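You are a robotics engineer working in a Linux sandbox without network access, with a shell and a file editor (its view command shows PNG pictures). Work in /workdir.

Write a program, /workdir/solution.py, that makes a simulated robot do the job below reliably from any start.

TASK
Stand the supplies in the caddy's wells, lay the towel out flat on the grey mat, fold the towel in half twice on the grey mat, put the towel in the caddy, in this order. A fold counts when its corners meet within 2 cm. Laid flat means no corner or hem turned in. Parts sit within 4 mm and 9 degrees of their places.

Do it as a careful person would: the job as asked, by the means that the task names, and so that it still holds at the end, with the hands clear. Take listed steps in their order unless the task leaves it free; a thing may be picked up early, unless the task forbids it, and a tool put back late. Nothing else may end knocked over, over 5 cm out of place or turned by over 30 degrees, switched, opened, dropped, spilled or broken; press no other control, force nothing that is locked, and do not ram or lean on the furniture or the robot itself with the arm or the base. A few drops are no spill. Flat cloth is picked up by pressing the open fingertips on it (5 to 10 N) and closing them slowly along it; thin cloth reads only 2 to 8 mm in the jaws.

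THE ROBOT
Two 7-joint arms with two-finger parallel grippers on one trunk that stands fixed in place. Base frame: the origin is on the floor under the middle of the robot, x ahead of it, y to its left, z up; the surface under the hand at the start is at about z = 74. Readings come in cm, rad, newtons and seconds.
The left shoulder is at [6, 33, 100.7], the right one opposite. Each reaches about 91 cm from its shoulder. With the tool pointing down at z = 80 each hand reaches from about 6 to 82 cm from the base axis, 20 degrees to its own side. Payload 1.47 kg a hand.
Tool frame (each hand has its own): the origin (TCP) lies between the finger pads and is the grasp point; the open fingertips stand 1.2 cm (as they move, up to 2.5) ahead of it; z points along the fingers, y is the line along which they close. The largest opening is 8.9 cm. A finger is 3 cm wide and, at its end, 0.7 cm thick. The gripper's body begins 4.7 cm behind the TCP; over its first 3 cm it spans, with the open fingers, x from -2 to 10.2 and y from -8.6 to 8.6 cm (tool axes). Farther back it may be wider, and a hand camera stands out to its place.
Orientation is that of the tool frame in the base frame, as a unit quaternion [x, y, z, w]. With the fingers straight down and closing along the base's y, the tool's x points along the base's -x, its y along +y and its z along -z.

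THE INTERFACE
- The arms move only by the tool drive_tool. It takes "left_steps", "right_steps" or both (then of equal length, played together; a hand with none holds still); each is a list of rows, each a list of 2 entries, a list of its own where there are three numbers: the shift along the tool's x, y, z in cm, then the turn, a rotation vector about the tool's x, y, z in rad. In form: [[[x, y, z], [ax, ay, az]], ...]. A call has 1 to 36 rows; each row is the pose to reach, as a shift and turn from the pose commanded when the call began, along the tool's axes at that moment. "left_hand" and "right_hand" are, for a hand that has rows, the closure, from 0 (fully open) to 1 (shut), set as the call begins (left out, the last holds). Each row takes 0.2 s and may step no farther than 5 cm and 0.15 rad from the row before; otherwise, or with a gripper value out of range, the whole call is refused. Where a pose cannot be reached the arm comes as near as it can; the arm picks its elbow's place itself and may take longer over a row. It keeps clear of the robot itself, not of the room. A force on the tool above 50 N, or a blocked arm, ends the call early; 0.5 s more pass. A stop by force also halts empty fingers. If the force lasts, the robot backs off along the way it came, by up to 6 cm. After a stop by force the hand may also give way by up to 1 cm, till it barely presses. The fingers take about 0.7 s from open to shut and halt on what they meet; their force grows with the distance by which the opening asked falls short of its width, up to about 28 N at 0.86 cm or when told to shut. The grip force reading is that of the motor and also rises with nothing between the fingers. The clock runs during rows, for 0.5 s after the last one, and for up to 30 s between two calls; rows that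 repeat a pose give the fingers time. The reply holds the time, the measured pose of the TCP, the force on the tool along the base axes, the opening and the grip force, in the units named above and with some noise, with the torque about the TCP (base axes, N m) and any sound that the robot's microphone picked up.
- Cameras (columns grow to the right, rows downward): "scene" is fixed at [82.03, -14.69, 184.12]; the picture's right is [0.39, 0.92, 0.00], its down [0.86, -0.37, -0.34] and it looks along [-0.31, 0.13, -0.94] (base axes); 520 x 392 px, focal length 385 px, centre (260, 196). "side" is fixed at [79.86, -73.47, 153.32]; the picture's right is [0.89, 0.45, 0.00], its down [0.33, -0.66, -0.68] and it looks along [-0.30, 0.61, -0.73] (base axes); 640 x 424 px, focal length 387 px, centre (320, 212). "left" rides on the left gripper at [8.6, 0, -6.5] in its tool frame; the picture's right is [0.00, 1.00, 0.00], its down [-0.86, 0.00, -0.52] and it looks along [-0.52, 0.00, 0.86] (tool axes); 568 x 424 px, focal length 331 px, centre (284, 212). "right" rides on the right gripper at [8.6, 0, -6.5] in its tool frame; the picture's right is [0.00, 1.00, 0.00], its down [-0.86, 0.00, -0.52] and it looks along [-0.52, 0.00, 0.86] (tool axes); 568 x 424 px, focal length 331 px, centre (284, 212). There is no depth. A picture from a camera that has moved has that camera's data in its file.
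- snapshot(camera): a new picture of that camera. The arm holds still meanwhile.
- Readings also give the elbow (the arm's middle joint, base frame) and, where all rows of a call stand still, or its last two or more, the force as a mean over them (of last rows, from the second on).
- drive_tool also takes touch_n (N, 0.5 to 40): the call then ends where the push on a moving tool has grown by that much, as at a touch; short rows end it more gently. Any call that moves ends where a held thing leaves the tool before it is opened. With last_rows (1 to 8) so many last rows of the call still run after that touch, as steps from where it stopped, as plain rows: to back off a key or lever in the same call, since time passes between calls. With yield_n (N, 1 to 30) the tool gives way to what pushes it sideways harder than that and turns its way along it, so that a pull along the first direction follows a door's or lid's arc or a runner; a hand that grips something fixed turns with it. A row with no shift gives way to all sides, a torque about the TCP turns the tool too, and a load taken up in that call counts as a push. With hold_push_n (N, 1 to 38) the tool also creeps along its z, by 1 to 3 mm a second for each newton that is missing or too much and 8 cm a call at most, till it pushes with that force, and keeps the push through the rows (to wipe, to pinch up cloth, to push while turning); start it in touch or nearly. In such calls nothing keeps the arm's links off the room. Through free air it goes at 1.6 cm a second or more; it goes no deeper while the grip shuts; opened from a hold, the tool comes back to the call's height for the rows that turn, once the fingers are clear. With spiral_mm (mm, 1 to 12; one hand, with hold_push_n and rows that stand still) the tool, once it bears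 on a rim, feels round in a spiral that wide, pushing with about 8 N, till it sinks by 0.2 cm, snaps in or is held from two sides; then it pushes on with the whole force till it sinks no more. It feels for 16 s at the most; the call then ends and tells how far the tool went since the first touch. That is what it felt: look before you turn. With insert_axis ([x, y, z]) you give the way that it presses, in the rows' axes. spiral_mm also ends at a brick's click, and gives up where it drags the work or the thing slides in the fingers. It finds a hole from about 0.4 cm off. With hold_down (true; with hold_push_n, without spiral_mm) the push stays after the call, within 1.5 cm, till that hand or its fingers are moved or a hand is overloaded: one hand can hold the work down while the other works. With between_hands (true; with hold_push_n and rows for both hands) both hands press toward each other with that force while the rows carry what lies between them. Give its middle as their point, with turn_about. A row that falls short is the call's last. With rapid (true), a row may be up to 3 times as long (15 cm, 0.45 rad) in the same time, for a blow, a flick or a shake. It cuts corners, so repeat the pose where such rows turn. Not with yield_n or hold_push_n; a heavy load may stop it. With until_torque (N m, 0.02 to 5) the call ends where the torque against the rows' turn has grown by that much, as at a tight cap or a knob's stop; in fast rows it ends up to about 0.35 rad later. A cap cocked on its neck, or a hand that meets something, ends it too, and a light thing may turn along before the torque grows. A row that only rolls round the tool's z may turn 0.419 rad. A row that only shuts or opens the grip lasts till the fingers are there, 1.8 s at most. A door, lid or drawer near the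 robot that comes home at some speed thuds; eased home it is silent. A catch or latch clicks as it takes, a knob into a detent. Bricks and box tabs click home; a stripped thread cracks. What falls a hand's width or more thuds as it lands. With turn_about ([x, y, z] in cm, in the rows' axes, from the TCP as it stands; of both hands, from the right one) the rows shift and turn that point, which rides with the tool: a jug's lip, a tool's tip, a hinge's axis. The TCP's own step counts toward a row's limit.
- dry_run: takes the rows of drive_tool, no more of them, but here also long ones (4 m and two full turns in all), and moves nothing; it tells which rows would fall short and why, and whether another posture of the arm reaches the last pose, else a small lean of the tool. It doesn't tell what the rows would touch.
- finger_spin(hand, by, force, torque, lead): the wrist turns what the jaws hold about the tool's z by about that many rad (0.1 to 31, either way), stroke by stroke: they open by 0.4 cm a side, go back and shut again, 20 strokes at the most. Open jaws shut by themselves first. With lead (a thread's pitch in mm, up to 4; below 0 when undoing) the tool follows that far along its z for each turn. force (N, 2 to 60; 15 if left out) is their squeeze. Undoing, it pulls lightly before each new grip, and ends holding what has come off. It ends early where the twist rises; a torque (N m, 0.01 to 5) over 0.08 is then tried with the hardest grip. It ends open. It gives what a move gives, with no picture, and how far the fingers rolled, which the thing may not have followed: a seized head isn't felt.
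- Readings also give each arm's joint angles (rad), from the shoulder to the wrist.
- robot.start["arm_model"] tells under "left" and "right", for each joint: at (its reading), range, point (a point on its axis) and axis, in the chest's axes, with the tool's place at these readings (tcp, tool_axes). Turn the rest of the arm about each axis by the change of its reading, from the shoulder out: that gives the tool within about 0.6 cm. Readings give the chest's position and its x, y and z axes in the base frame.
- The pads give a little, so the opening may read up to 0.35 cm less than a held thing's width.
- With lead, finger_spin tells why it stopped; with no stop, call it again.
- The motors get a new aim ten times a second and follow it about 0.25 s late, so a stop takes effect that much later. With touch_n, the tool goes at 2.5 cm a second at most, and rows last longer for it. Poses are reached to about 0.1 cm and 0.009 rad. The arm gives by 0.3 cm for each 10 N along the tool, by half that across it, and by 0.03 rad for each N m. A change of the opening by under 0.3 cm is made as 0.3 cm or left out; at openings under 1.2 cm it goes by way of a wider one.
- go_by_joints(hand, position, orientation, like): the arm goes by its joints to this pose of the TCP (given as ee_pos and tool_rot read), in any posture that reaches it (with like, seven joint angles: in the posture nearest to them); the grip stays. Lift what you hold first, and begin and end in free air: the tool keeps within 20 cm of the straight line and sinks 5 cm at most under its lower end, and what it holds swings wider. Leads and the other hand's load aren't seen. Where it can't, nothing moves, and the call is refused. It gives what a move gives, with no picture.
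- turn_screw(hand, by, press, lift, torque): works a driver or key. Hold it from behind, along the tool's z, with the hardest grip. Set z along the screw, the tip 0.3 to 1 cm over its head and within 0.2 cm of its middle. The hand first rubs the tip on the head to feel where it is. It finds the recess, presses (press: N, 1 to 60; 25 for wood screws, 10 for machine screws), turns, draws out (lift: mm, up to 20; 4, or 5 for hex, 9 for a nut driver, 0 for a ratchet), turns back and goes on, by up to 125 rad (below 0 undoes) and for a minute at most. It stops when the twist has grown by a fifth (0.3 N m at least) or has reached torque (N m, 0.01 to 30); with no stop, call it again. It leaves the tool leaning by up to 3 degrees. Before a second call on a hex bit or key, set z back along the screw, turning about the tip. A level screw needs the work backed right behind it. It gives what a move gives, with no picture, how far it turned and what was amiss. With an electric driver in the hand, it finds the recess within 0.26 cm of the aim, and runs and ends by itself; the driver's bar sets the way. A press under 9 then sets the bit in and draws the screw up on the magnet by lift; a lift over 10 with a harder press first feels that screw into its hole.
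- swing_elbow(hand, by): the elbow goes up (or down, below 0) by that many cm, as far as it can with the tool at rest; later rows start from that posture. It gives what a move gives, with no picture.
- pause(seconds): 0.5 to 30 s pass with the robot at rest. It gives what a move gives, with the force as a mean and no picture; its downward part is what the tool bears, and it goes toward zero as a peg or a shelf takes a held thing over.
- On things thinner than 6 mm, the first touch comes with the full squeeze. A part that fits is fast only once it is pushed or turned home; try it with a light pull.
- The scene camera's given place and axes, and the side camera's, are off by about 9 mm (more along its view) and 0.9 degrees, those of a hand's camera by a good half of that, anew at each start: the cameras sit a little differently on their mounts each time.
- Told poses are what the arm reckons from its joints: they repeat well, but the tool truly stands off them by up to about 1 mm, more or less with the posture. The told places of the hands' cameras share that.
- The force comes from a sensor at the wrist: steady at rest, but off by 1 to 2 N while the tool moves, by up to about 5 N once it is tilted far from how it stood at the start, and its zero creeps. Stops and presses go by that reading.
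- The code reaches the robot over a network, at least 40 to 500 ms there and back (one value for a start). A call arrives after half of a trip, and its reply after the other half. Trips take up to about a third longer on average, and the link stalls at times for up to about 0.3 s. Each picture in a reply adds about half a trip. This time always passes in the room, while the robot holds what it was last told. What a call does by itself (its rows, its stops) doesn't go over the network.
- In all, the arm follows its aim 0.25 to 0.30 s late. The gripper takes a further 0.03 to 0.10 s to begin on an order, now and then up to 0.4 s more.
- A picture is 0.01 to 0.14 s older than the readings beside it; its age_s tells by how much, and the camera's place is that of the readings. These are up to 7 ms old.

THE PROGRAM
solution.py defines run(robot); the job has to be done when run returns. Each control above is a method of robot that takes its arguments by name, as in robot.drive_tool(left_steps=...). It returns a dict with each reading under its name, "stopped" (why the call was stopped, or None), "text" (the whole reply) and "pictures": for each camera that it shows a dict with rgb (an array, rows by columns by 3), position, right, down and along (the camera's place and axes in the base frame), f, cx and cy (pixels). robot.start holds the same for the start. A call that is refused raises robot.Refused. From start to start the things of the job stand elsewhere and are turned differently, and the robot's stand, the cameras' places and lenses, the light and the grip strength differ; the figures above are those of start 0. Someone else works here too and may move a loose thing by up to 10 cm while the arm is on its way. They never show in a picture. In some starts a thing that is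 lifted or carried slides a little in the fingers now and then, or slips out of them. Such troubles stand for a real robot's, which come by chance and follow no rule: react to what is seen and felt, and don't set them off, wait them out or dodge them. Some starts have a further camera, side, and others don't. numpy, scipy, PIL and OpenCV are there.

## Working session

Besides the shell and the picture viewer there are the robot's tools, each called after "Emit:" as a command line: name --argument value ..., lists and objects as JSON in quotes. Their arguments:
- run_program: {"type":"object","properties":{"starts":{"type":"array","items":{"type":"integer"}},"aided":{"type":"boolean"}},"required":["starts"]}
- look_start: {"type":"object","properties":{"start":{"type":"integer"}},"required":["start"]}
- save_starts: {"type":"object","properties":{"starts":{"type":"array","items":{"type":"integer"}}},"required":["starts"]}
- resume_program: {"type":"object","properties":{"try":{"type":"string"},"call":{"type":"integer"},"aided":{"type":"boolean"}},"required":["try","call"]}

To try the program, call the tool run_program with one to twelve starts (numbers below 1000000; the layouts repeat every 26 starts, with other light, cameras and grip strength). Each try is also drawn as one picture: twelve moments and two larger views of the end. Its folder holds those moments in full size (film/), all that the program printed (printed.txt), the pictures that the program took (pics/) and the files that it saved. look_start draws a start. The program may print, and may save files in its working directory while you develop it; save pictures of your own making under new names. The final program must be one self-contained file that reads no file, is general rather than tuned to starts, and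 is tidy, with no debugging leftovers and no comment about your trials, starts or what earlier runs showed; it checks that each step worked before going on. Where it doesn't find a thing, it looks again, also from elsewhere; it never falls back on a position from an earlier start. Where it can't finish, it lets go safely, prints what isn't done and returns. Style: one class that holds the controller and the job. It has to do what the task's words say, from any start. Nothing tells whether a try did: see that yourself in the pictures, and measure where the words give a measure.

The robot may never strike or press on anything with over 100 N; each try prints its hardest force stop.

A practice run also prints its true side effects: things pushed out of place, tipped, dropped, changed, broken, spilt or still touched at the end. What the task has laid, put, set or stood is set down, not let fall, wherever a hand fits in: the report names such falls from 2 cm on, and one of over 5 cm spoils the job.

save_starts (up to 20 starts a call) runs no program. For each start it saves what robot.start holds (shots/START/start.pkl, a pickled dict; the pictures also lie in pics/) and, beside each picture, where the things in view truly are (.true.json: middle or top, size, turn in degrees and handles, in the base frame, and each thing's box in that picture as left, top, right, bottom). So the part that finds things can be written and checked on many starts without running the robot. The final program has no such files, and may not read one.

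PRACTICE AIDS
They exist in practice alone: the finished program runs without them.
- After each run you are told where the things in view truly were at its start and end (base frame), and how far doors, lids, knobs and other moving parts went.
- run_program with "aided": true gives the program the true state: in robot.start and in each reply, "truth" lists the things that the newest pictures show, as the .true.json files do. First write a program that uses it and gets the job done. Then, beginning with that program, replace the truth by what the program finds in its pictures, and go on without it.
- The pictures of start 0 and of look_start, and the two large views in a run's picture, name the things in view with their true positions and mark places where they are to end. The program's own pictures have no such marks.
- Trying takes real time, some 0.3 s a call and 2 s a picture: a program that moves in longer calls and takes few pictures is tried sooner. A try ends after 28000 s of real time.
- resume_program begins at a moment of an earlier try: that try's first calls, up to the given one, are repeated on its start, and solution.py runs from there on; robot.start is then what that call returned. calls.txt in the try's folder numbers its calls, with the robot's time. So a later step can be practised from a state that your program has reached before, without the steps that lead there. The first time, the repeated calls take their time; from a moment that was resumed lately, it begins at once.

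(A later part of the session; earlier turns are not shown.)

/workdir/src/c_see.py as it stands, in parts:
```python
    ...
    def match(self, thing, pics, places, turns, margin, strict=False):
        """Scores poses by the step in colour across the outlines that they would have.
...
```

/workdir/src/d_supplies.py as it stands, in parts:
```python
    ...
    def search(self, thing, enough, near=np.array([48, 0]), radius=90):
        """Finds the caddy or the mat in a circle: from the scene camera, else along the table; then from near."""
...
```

View /workdir/v/a.png

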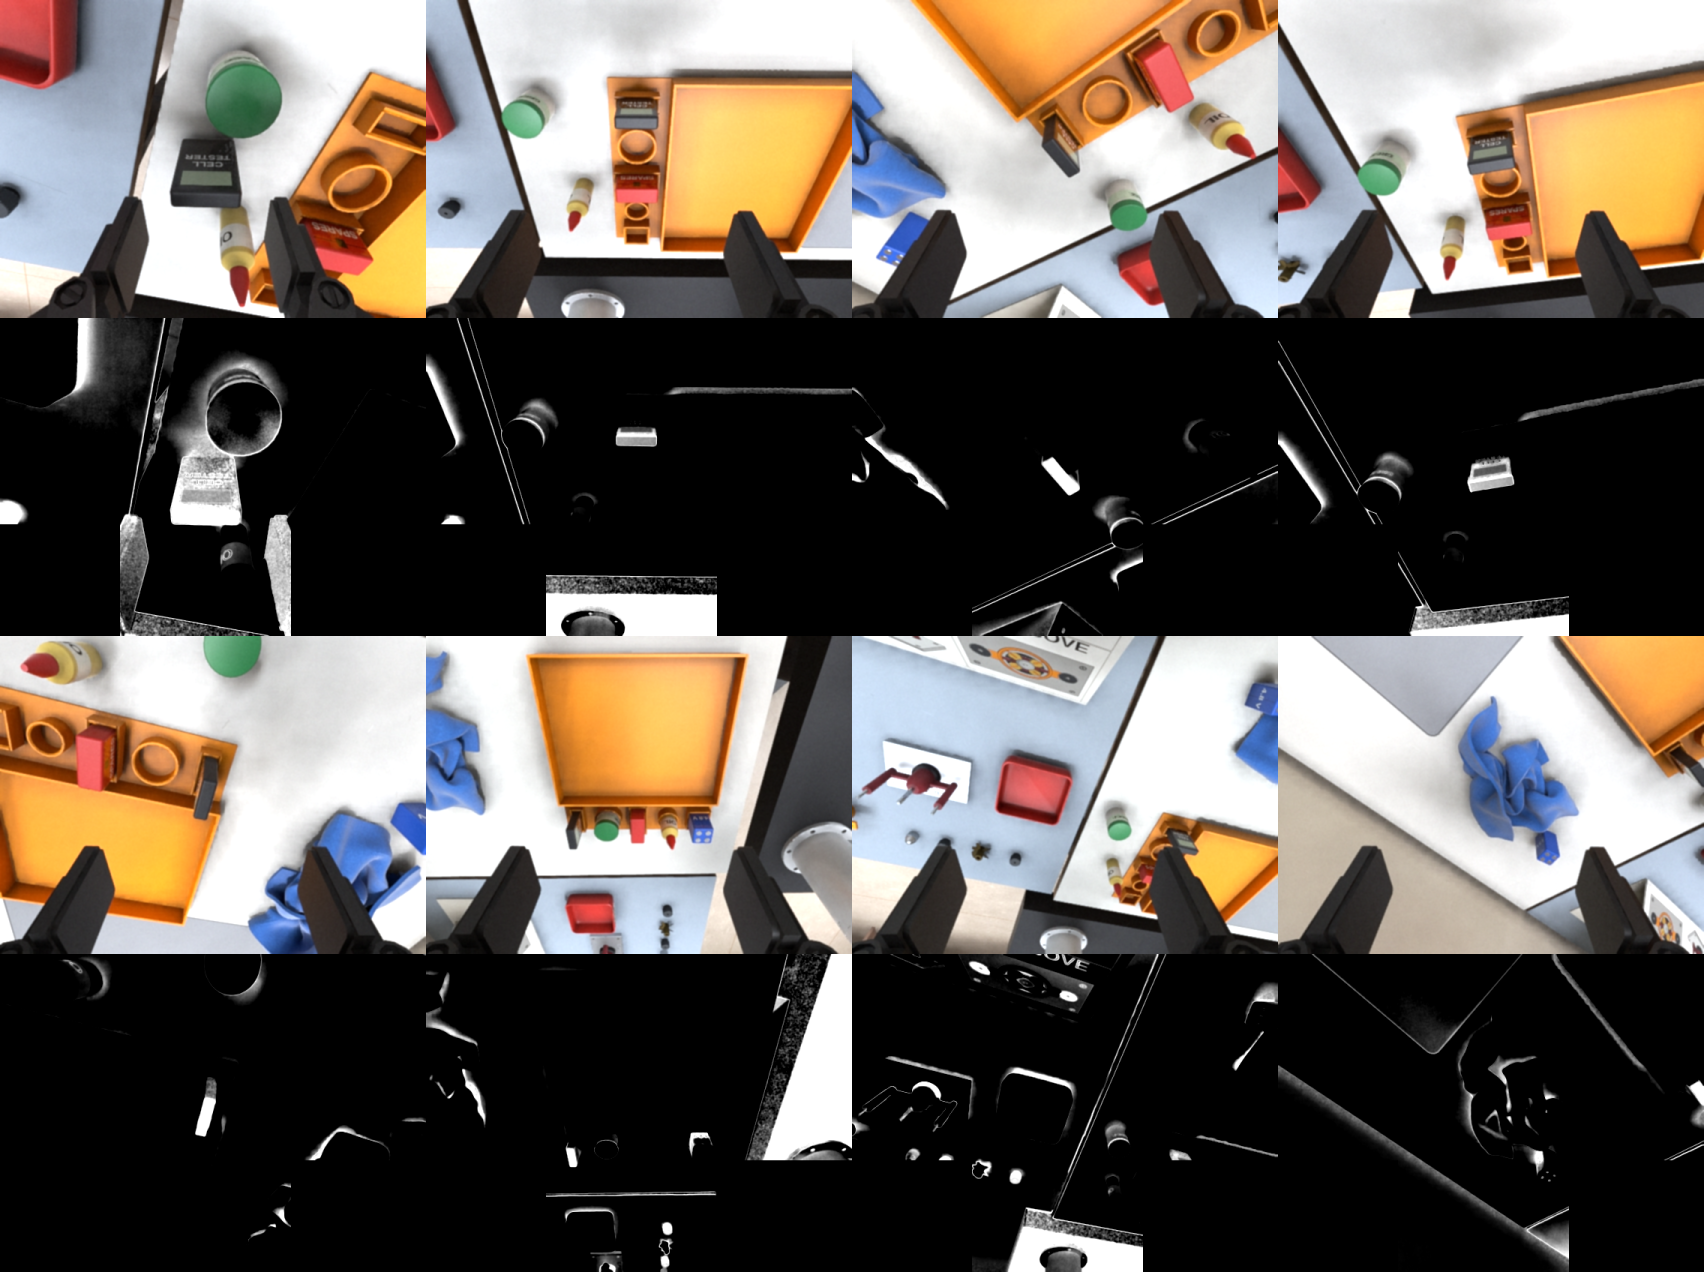

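```bash
cd /workdir && cat > dev/t33.py <<'E'
import re,glob,numpy as np,collections
D=collections.defaultdict(list); bad=[]
for d in sorted(glob.glob('runs/0*_start*')):
    try: L=open(d+'/log.txt').read().split('\n')
    except: continue
    name=None
    for i,l in enumerate(L):
        m=re.match(r'\s*>(looks_seated|shows_seated) (\w+ \w+)',l)
        if m: name=m.group(2)
        if '<looks_seated' in l:
            s=[x for x in L[i-4:i] if '<fit' in x]
            if not s: continue
            sc=float(re.search(r'score=(-?[\d.]+)',s[-1]).group(1)); ok='True' in l
            D[name,'put'].append(sc)
            if not ok: bad.append((d[5:],name,sc,l.strip()[:90]))
        elif '<shows_seated' in l and '<looks_seated' not in L[i+1]:
            D[name,'view'].append(float(re.search(r'score=(-?[\d.]+)',L[i-1]).group(1)))
for k,v in sorted(D.items()): print(k,len(v),np.sort(v)[:9],np.median(v))
for b in bad: print(*b)
E
python3 dev/t33.py
```

```text
('cell tester', 'put') 76 [0.41 0.54 0.55 0.59 0.62 0.63 0.64 0.64 0.65] 0.67
('cell tester', 'view') 106 [0.28 0.29 0.29 0.3  0.3  0.3  0.3  0.3  0.3 ] 0.33
('grease pot', 'put') 77 [0.6  0.68 0.69 0.69 0.69 0.7  0.7  0.71 0.73] 0.8
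('grease pot', 'view') 106 [0.64 0.64 0.65 0.65 0.65 0.65 0.65 0.65 0.65] 0.705
('receiver battery', 'put') 80 [0.64 0.64 0.64 0.65 0.65 0.65 0.65 0.66 0.66] 0.74
('receiver battery', 'view') 106 [0.43 0.43 0.44 0.45 0.45 0.46 0.46 0.48 0.48] 0.59
('shaft oiler', 'put') 79 [0.66 0.67 0.69 0.69 0.71 0.72 0.72 0.72 0.74] 0.78
('shaft oiler', 'view') 106 [0.58 0.6  0.69 0.69 0.7  0.7  0.71 0.71 0.72] 0.76
('spares case', 'put') 79 [0.82 0.82 0.83 0.83 0.83 0.83 0.83 0.84 0.84] 0.92
('spares case', 'view') 106 [0.63 0.63 0.66 0.66 0.66 0.67 0.69 0.69 0.7 ] 0.78
015_start0 grease pot 0.84 <looks_seated False TRUE [44.4, 24.7, 76.7] -95.0 0
015_start0 shaft oiler 0.82 <looks_seated False TRUE [36.7, 24.6, 78.5] 10.0 0
015_start0 shaft oiler 0.82 <looks_seated False TRUE [36.7, 25.0, 78.5] 7.0 0
015_start13 spares case 0.96 <looks_seated False TRUE [39.7, 64.7, 76.7] 90.0 0
015_start13 receiver battery 0.78 <looks_seated False TRUE [29.2, 65.2, 77.2] -2.0 0
015_start13 grease pot 0.82 <looks_seated False TRUE [43.8, 64.6, 76.7] 40.0 0
015_start13 shaft oiler 0.8 <looks_seated False TRUE [34.3, 65.3, 78.5] -7.0 0
015_start13 shaft oiler 0.82 <looks_seated False TRUE [33.9, 65.2, 78.5] -12.0 0
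015_start17 receiver battery 0.88 <looks_seated False TRUE [29.9, 69.6, 77.2] 0.0 0
015_start17 receiver battery 0.85 <looks_seated False TRUE [29.3, 69.7, 77.2] 179.0 0
015_start19 grease pot 0.84 <looks_seated False TRUE [44.4, 24.5, 76.7] -21.0 0
015_start2 grease pot 0.86 <looks_seated False TRUE [49.0, 29.1, 76.7] 154.0 0
015_start24 receiver battery 0.85 <looks_seated False TRUE [34.6, 59.5, 77.2] -180.0 0
015_start25 receiver battery 0.86 <looks_seated False TRUE [34.5, -10.4, 77.2] -179.0 0
015_start25 receiver battery 0.99 <looks_seated False TRUE [34.9, -9.9, 77.2] -90.0 0
015_start25 shaft oiler 0.77 <looks_seated False TRUE [39.1, -9.8, 78.5] -3.0 0
015_start5 spares case 0.87 <looks_seated False TRUE [39.0, 34.4, 76.7] 90.0 0
015_start5 spares case 0.87 <looks_seated False TRUE [39.1, 34.8, 76.7] 89.0 0
015_start6 grease pot 0.87 <looks_seated False TRUE [44.2, 53.4, 76.7] 116.0 0
028_start119 cell tester 0.41 <looks_seated False TRUE [49.6, 24.1, 77.6] -91.0 0
```

```bash
cd /workdir; ls; ls src; wc -l src/* solution.py; cat mk.sh; grep -n "looks_seated\|def empty_wells\|def hunt" solution.py
```

```text
__pycache__
dev
mk.sh
pics
runs
sh2.py
sh3.py
shots
show.py
solution.py
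src
start0
tools.py
v
a_head.py
b_move.py
c_see.py
d_supplies.py
e_spread.py
f_fold.py
   157 src/a_head.py
   160 src/b_move.py
   159 src/c_see.py
   342 src/d_supplies.py
   382 src/e_spread.py
   219 src/f_fold.py
  1419 solution.py
  2838 total
cat src/*.py > solution.py; [ -n "$1" ] && cat dev/hooks.py dev/tell.py dev/$1.py >> solution.py; python3 -m py_compile solution.py && wc -l solution.py
579:    def hunt(self, name):
762:    def looks_seated(self, name, hand):
778:    def empty_wells(self):
794:            if plan and self.put(name, plan) and plan.xy is None and self.looks_seated(name, plan.hand):
```

```bash
cd /workdir; cat src/a_head.py src/b_move.py
```

```text
"""Stands the supplies in the caddy's wells, then spreads, folds and stows the towel.

Lengths are in cm, and heights count from the table top. A hand's pose is the vector
[x, y, z, yaw, lean x, lean y] of its shut fingertips; a thing's pose is the place of its
middle and its rotation matrix.
"""
from types import SimpleNamespace as Record

import cv2
import numpy as np
from scipy.spatial.transform import Rotation

TABLE = np.array([0, 0, 74.0])
TIP = 2.45          # the shut fingertips stand this far ahead of the TCP
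WIDE = 8.9          # largest opening
HANDS = ("left", "right")
STEPS = ("standing the supplies in the wells", "laying the towel flat on the mat",
         "folding the towel twice", "putting the towel in the caddy")
SHOULDER = {"left": np.array([6, 33, 26.7]), "right": np.array([6, -33, 26.7])}
DOWN = np.diag([-1.0, 1.0, -1.0])
UP = np.array([0, 0, 1.0, 0, 0, 0])
SPAN = 63.0         # the wrist stays this near to the shoulder
PLY = 0.23          # what one layer of the towel reads in the jaws
CARRY = 10.2        # a carried thing clears the tallest supply
ROUNDS = 44         # so often at most is the towel worked on to spread it


def norm(v):
    return np.linalg.norm(v, axis=-1)


def unit(v):
    return v / norm(v)[..., None]


def heading(a):
    return np.stack([np.cos(a), np.sin(a)], -1)


def angle(v):
    return np.arctan2(v[1], v[0])


def across(v):
    return np.array([-v[1], v[0]])


def wrap(a, period=2 * np.pi):
    return (a + period / 2) % period - period / 2


def ramp(x, low, high):
    return np.clip((x - low) / (high - low), 0, 1)


def turn(vector):
    return Rotation.from_rotvec(vector).as_matrix()


def spin(yaw):
    return turn(np.multiply.outer(yaw, [0, 0, 1.0]))


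def attitude(yaw, lean=(0, 0)):
    """The tool's axes for a yaw and a lean, which points where the fingers point."""
    return turn([lean[1], -lean[0], 0]) @ spin(yaw) @ DOWN


def spot(xy, z, yaw, lean=(0, 0)):
    return np.r_[xy[:2], z, yaw, lean]


def box(xs, ys, zs):
    return np.array([[x, y, z] for x in xs for y in ys for z in zs], float)


def barrel(*rings):
    around = heading(np.arange(20) * np.pi / 10)
    return np.array([[*(r * u), z] for r, z in rings for u in around])


def shape(middle, parts, **more):
    """A thing as convex parts (colour, weight, points), about a middle at that height.

    A part with a negative weight lacks the colour; such marks tell the top from the foot.
    """
    parts = [(colour, weight, points - [0, 0, middle]) for colour, weight, points in parts]
    hull = np.vstack([points for _, _, points in parts])
    return Record(parts=parts, hull=hull, middle=middle, radius=norm(hull).max(), **more)


# Hue from and to (degrees), and the saturations between which a pixel begins to count.
COLOURS = {
    "red": (-30, 15, 0.2, 0.4), "orange": (17, 41, 0.27, 0.47), "yellow": (39, 66, 0.2, 0.36),
    "green": (115, 160, 0.16, 0.28), "teal": (168, 197, 0.3, 0.45), "blue": (205, 260, 0.24, 0.4),
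}

# In the order of placing: the flat ones need room beside their wells, the oiler is tallest.
# well: its place along the caddy; sides: equal ways to stand in it; grip: the fingertips' height.
SUPPLIES = {
    "spares case": shape(2.3, [
        ("red", 1, box((-2.42, 2.42), (-1.08, 1.08), (0, 4.55))),
        *[("light", -0.3, box((-0.35, 0.35), (y,), (3.1, 4.0))) for y in (-1.1, 1.1)],
        *[("light", 0.1, box((-2, 2), (y,), (1.7, 2.7))) for y in (-1.1, 1.1)],
    ], size=(5.0, 2.2, 4.6), well=0, sides=2, grip=2.2),
    "cell tester": shape(3.2, [
        ("slate", 1, box((-1.93, 1.93), (-0.63, 0.63), (0, 6.3))),
        *[("slate", -0.1, box((-1.45, 1.45), (y,), (4.25, 5.6))) for y in (-0.65, 0.65)],
    ], size=(4.0, 1.3, 6.4), well=10, sides=2, grip=3.0),
    "receiver battery": shape(2.8, [
        ("blue", 1, box((-1.44, 1.44), (-1.44, 1.44), (0.1, 5.55))),
        *[("blue", -0.1, barrel((0.45, 5.6)) + [x, x, 0]) for x in (-0.7, 0.7)],
    ], size=(3.0, 3.0, 5.6), well=-10, sides=4, grip=2.7),
    "grease pot": shape(2.35, [
        ("green", 1, barrel((1.9, 3.85), (1.9, 4.65))),
        ("green", -0.4, barrel((1.85, 0), (1.85, 3.8))),
    ], size=(3.9, 3.9, 4.7), well=5, sides=12, grip=2.6),
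    "shaft oiler": shape(2.8, [
        ("yellow", 0.5, barrel((1.29, 4.5), (1.29, 5.0), (0.7, 5.6))),
        ("yellow", 0.3, barrel((1.25, 0), (1.25, 1.5))),
        ("red", 0.5, barrel((0.64, 5.8), (0.64, 6.7), (0.19, 8.15))),
    ], size=(2.6, 2.6, 8.2), well=-5, sides=12, grip=2.7),
}
CADDY = shape(0, [("orange", 0.7, box((-12.5, 12.5), (-13.75, 6.85), (0, 3))),
                  ("orange", 0.7, box((-12.5, 12.5), (6.85, 13.75), (0, 0.4)))])
CADDY_FLOOR = 0.4
RIM = 1.8                       # the wells' depth
WELLS_Y, BIN_Y = 10.5, -3.4     # the row of wells and the middle of the bin, across the caddy
MAT = shape(0, [("grey", 1, box((-24.5, 24.5), (-22, 22), (0,)))])
FINGERS = shape(0, [("dark", 0.7, np.array(
    [[1.55, 4.75, -1.12], [-1.45, 4.75, -1.12], [-1.45, 5.17, -1.12], [-1.45, 5.17, 0.4],
     [1.55, 4.45, -0.93], [1.55, 4.45, 0.9], [-1.45, 4.45, -0.93]]) * [1, side, 1]) for side in (-1, 1)])

# The ways in which a fit may vary a pose: rows of a shift and a turn.
ON_TABLE = np.eye(6)[[0, 1, 5]]
ANY_WAY = np.eye(6)
RESTS = turn(np.pi / 2 * np.array([[0, 0, 0], [1, 0, 0], [0, 1, 0], [2, 0, 0]]))
COMPASS = heading(np.arange(40) * np.pi / 20 + 0.01).T


class Job:
    def __init__(self, robot):
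        self.robot = robot
        self.now = dict(robot.start)
        self.random = np.random.default_rng(0)
        self.mounts = {}
        self.caddy = self.mat = None
        self.main = self.other = self.side = self.bed = self.line = None
        self.foreign = np.zeros((0, 2))
        self.places = {}
        self.bites = {}
        self.rounds = ROUNDS
        self.stacks = 0
        self.misfit = self.veer = 0.0
        self.parked = set()
        self.done = 0

    # ---------------------------------------------------------------- moving

    def tcp(self, hand):
        return self.now[hand + "_ee_pos"] - TABLE

    def axes(self, hand):
        return Rotation.from_quat(self.now[hand + "_tool_rot"]).as_matrix()

    def opening(self, hand):
        return self.now[hand + "_opening"]

    def is_shut(self, hand):
        return hand not in self.parked and self.now[hand + "_grip_force"] > 5

    @staticmethod
    def bearing(hand, xy):
        return angle(xy[:2] - SHOULDER[hand][:2])

    @staticmethod
    def nearer(xy):
        return "left" if xy[1] > 0 else "right"

    def easy(self, hand, xy, yaw, period=2 * np.pi):
        """The equivalent yaw that twists the wrist least."""
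        middle = self.bearing(hand, xy) + np.pi
        return middle + wrap(yaw - middle, period)

    def pose(self, hand):
        axes = self.axes(hand)
        lean = heading(angle(axes[:, 2])) * np.arccos(np.clip(-axes[2, 2], -1, 1))
        yaw = angle((axes.T @ attitude(0, lean))[:, 0])
        twist = self.now[hand + "_joint angles"][6] * (1 if hand == "left" else -1)
        near = self.bearing(hand, self.tcp(hand)) + np.pi + twist
        return np.r_[self.tcp(hand) + TIP * axes[:, 2], near + wrap(yaw - near), lean]

    @staticmethod
    def span(hand, tip, leans):
        """How far the wrist is from the shoulder at these leans, with a margin for leaning."""
        size = np.maximum(norm(leans), 1e-6)[..., None]
        along = np.concatenate([leans * np.sin(size) / size, -np.cos(size)], -1)
        flange = tip - (24.7 + TIP) * along - SHOULDER[hand]
        axial = (flange * along).sum(-1)
        return np.hypot(axial, norm(flange - axial[..., None] * along) - 7.6) + 2 * size[..., 0]

    def reach(self, hand, pose, toward=None):
        """The pose, leaning as much further as the arm needs to get there."""
        toward = heading(self.bearing(hand, pose)) if toward is None else toward
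        leans = pose[4:] + np.outer(np.linspace(0, 1.5, 151), toward)
        return np.r_[pose[:4], leans[np.argmin(np.maximum(self.span(hand, pose[:3], leans), SPAN))]]

    def drive(self, steps, opening=None, **options):
        for hand, rows in steps.items():
            options[hand + "_steps"] = rows
            if opening is not None:
                options[hand + "_hand"] = float(np.clip(1 - opening / WIDE, 0, 1))
        self.now.update(self.robot.drive_tool(**options))
        return not self.now["stopped"]

    def move(self, ways, step=4.5, settle=0, **options):
        """Leads hands through their poses together; tells whether they all got there."""
        start, rows = np.array([self.pose(hand) for hand in ways]), []
        for goal in map(np.array, zip(*ways.values())):
            shares = np.linspace(0, 1, int(norm(goal - start).max() / 2) + 5)[1:]
            line = np.array([start] + [[self.reach(*pair) for pair in zip(ways, start + (goal - start) * share)]
                                       for share in shares])
            change = np.diff(line, axis=0)
            swing = norm(change[..., 3:]) + 0.4 * abs(change[..., 3]) * norm(line[1:, :, 4:]).clip(0, 1)
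            effort = np.r_[0, np.cumsum(np.maximum(norm(change[..., :3]) / step, swing / 0.135).max(1) + 1e-6)]
            times = np.linspace(0, effort[-1], int(np.ceil(effort[-1])) + 1)[1:]
            columns = [np.interp(times, effort, column) for column in line.reshape(len(line), -1).T]
            rows += list(np.stack(columns, 1).reshape(len(times), -1, 6))
            start = line[-1]
        rows += rows[-1:] * settle
        for first in range(0, len(rows), 36):
            part, steps = np.array(rows[first:first + 36]), {}
            for hand, poses in zip(ways, part.swapaxes(0, 1)):
                tcp, back = self.tcp(hand), self.axes(hand).T
                turns = [attitude(pose[3], pose[4:]) for pose in poses]
                steps[hand] = [[(back @ (pose[:3] - TIP * axes[:, 2] - tcp)).tolist(),
                                Rotation.from_matrix(back @ axes).as_rotvec().tolist()]
                               for pose, axes in zip(poses, turns)]
            finished = self.drive(steps, **options)
            miss = np.array([self.pose(hand) for hand in ways]) - part[-1]
            if not finished or norm(miss[:, :3]).max() > 1.5 or abs(wrap(miss[:, 3:])).max() > 0.15:
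                return False
        return True

    def go(self, hand, *poses, **options):
        return self.move({hand: poses}, **options)

    def hold(self, hands, rows, opening=None, **options):
        return self.drive({hand: [[[0, 0, 0], [0, 0, 0]]] * rows for hand in hands}, opening, **options)

    def rise(self, hand, height, **options):
        pose = self.pose(hand)
        return pose[2] > height - 0.5 or self.go(hand, pose + UP * (height - pose[2]), **options)

    def go_by_joints(self, hand, pose):
        """Takes the hand through free air to a pose, with the arm in its natural posture."""
        side, bearing = (1 if hand == "left" else -1), self.bearing(hand, pose)
        axes = attitude(pose[3], pose[4:])
        like = [-side * bearing, -0.3, 0, 2.0, 0, 1.2, side * (pose[3] - bearing - np.pi)]
        try:
            self.now.update(self.robot.go_by_joints(
                hand=hand, position=(pose[:3] - TIP * axes[:, 2] + TABLE).tolist(),
                orientation=Rotation.from_matrix(axes).as_quat().tolist(), like=[float(q) for q in like]))
        except self.robot.Refused:
            return False
        return norm(self.pose(hand)[:3] - pose[:3]) < 1.5

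    def park(self, hand):
        """Takes a hand out of the way; the right one keeps off the wall at the table's end."""
        if hand not in self.parked:
            y = -38 if self.caddy is None else np.clip(self.caddy.place[1] - 83, -57, -38)
            xy = np.array([25, 57 if hand == "left" else y])
            pose = spot(xy, 36, self.bearing(hand, xy) + np.pi)
            if not self.rise(hand, 30):
                self.go(hand, self.pose(hand) + [6, 0, 6, 0, 0, 0])
                self.rise(hand, 30)
            if not self.go_by_joints(hand, pose):
                self.go(hand, pose)
            self.parked.add(hand)

    def use(self, hand):
        """Gives the table to this hand alone."""
        self.park("left" if hand == "right" else "right")

    def travel(self, hand, pose, height=12.0, **options):
        """Goes up, over and down to a pose."""
        self.parked.discard(hand)
        here = self.pose(hand)
        over = pose + UP * max(height - pose[2], 0)
        way = [here + UP * (over[2] - here[2])] if here[2] < over[2] else []
        if self.go(hand, *way, over, pose, settle=2, **options):
            return True
        if self.now["stopped"]:
            return False
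        self.rise(hand, 22)
        return (self.go_by_joints(hand, self.reach(hand, pose + UP * max(22 - pose[2], 0)))
                and self.go(hand, pose, settle=2, **options))

    def hover(self, hand, pose, opening):
        """Brings an empty hand to a pose over cloth, with room in its joints for what follows."""
        if hand in self.parked or abs(self.now[hand + "_joint angles"][2]) > 1.8:
            self.rise(hand, 20)
            self.go_by_joints(hand, self.reach(hand, pose + UP * 16))
        return self.travel(hand, pose, 9, opening=opening)

    def look(self, hand, xy, distance, twist=0.0, lean=0.0):
        """A picture of a place on the table from that far, the hand being open and empty."""
        bearing = self.bearing(hand, xy)
        for size in np.arange(lean, 1.3, 0.05):
            axes = attitude(bearing + np.pi + twist, heading(bearing) * size)
            tip = np.r_[xy[:2], 0] - axes @ (distance * np.array([-0.41, 0, 0.91]) + [8.6, 0, -6.5 - TIP])
            tip[2] = max(tip[2], 0.5 * distance)
            if self.span(hand, tip, heading(bearing) * size) < SPAN:
                break
        self.travel(hand, np.r_[tip, bearing + np.pi + twist, heading(bearing) * size], opening=WIDE)
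        return self.picture(hand)
```

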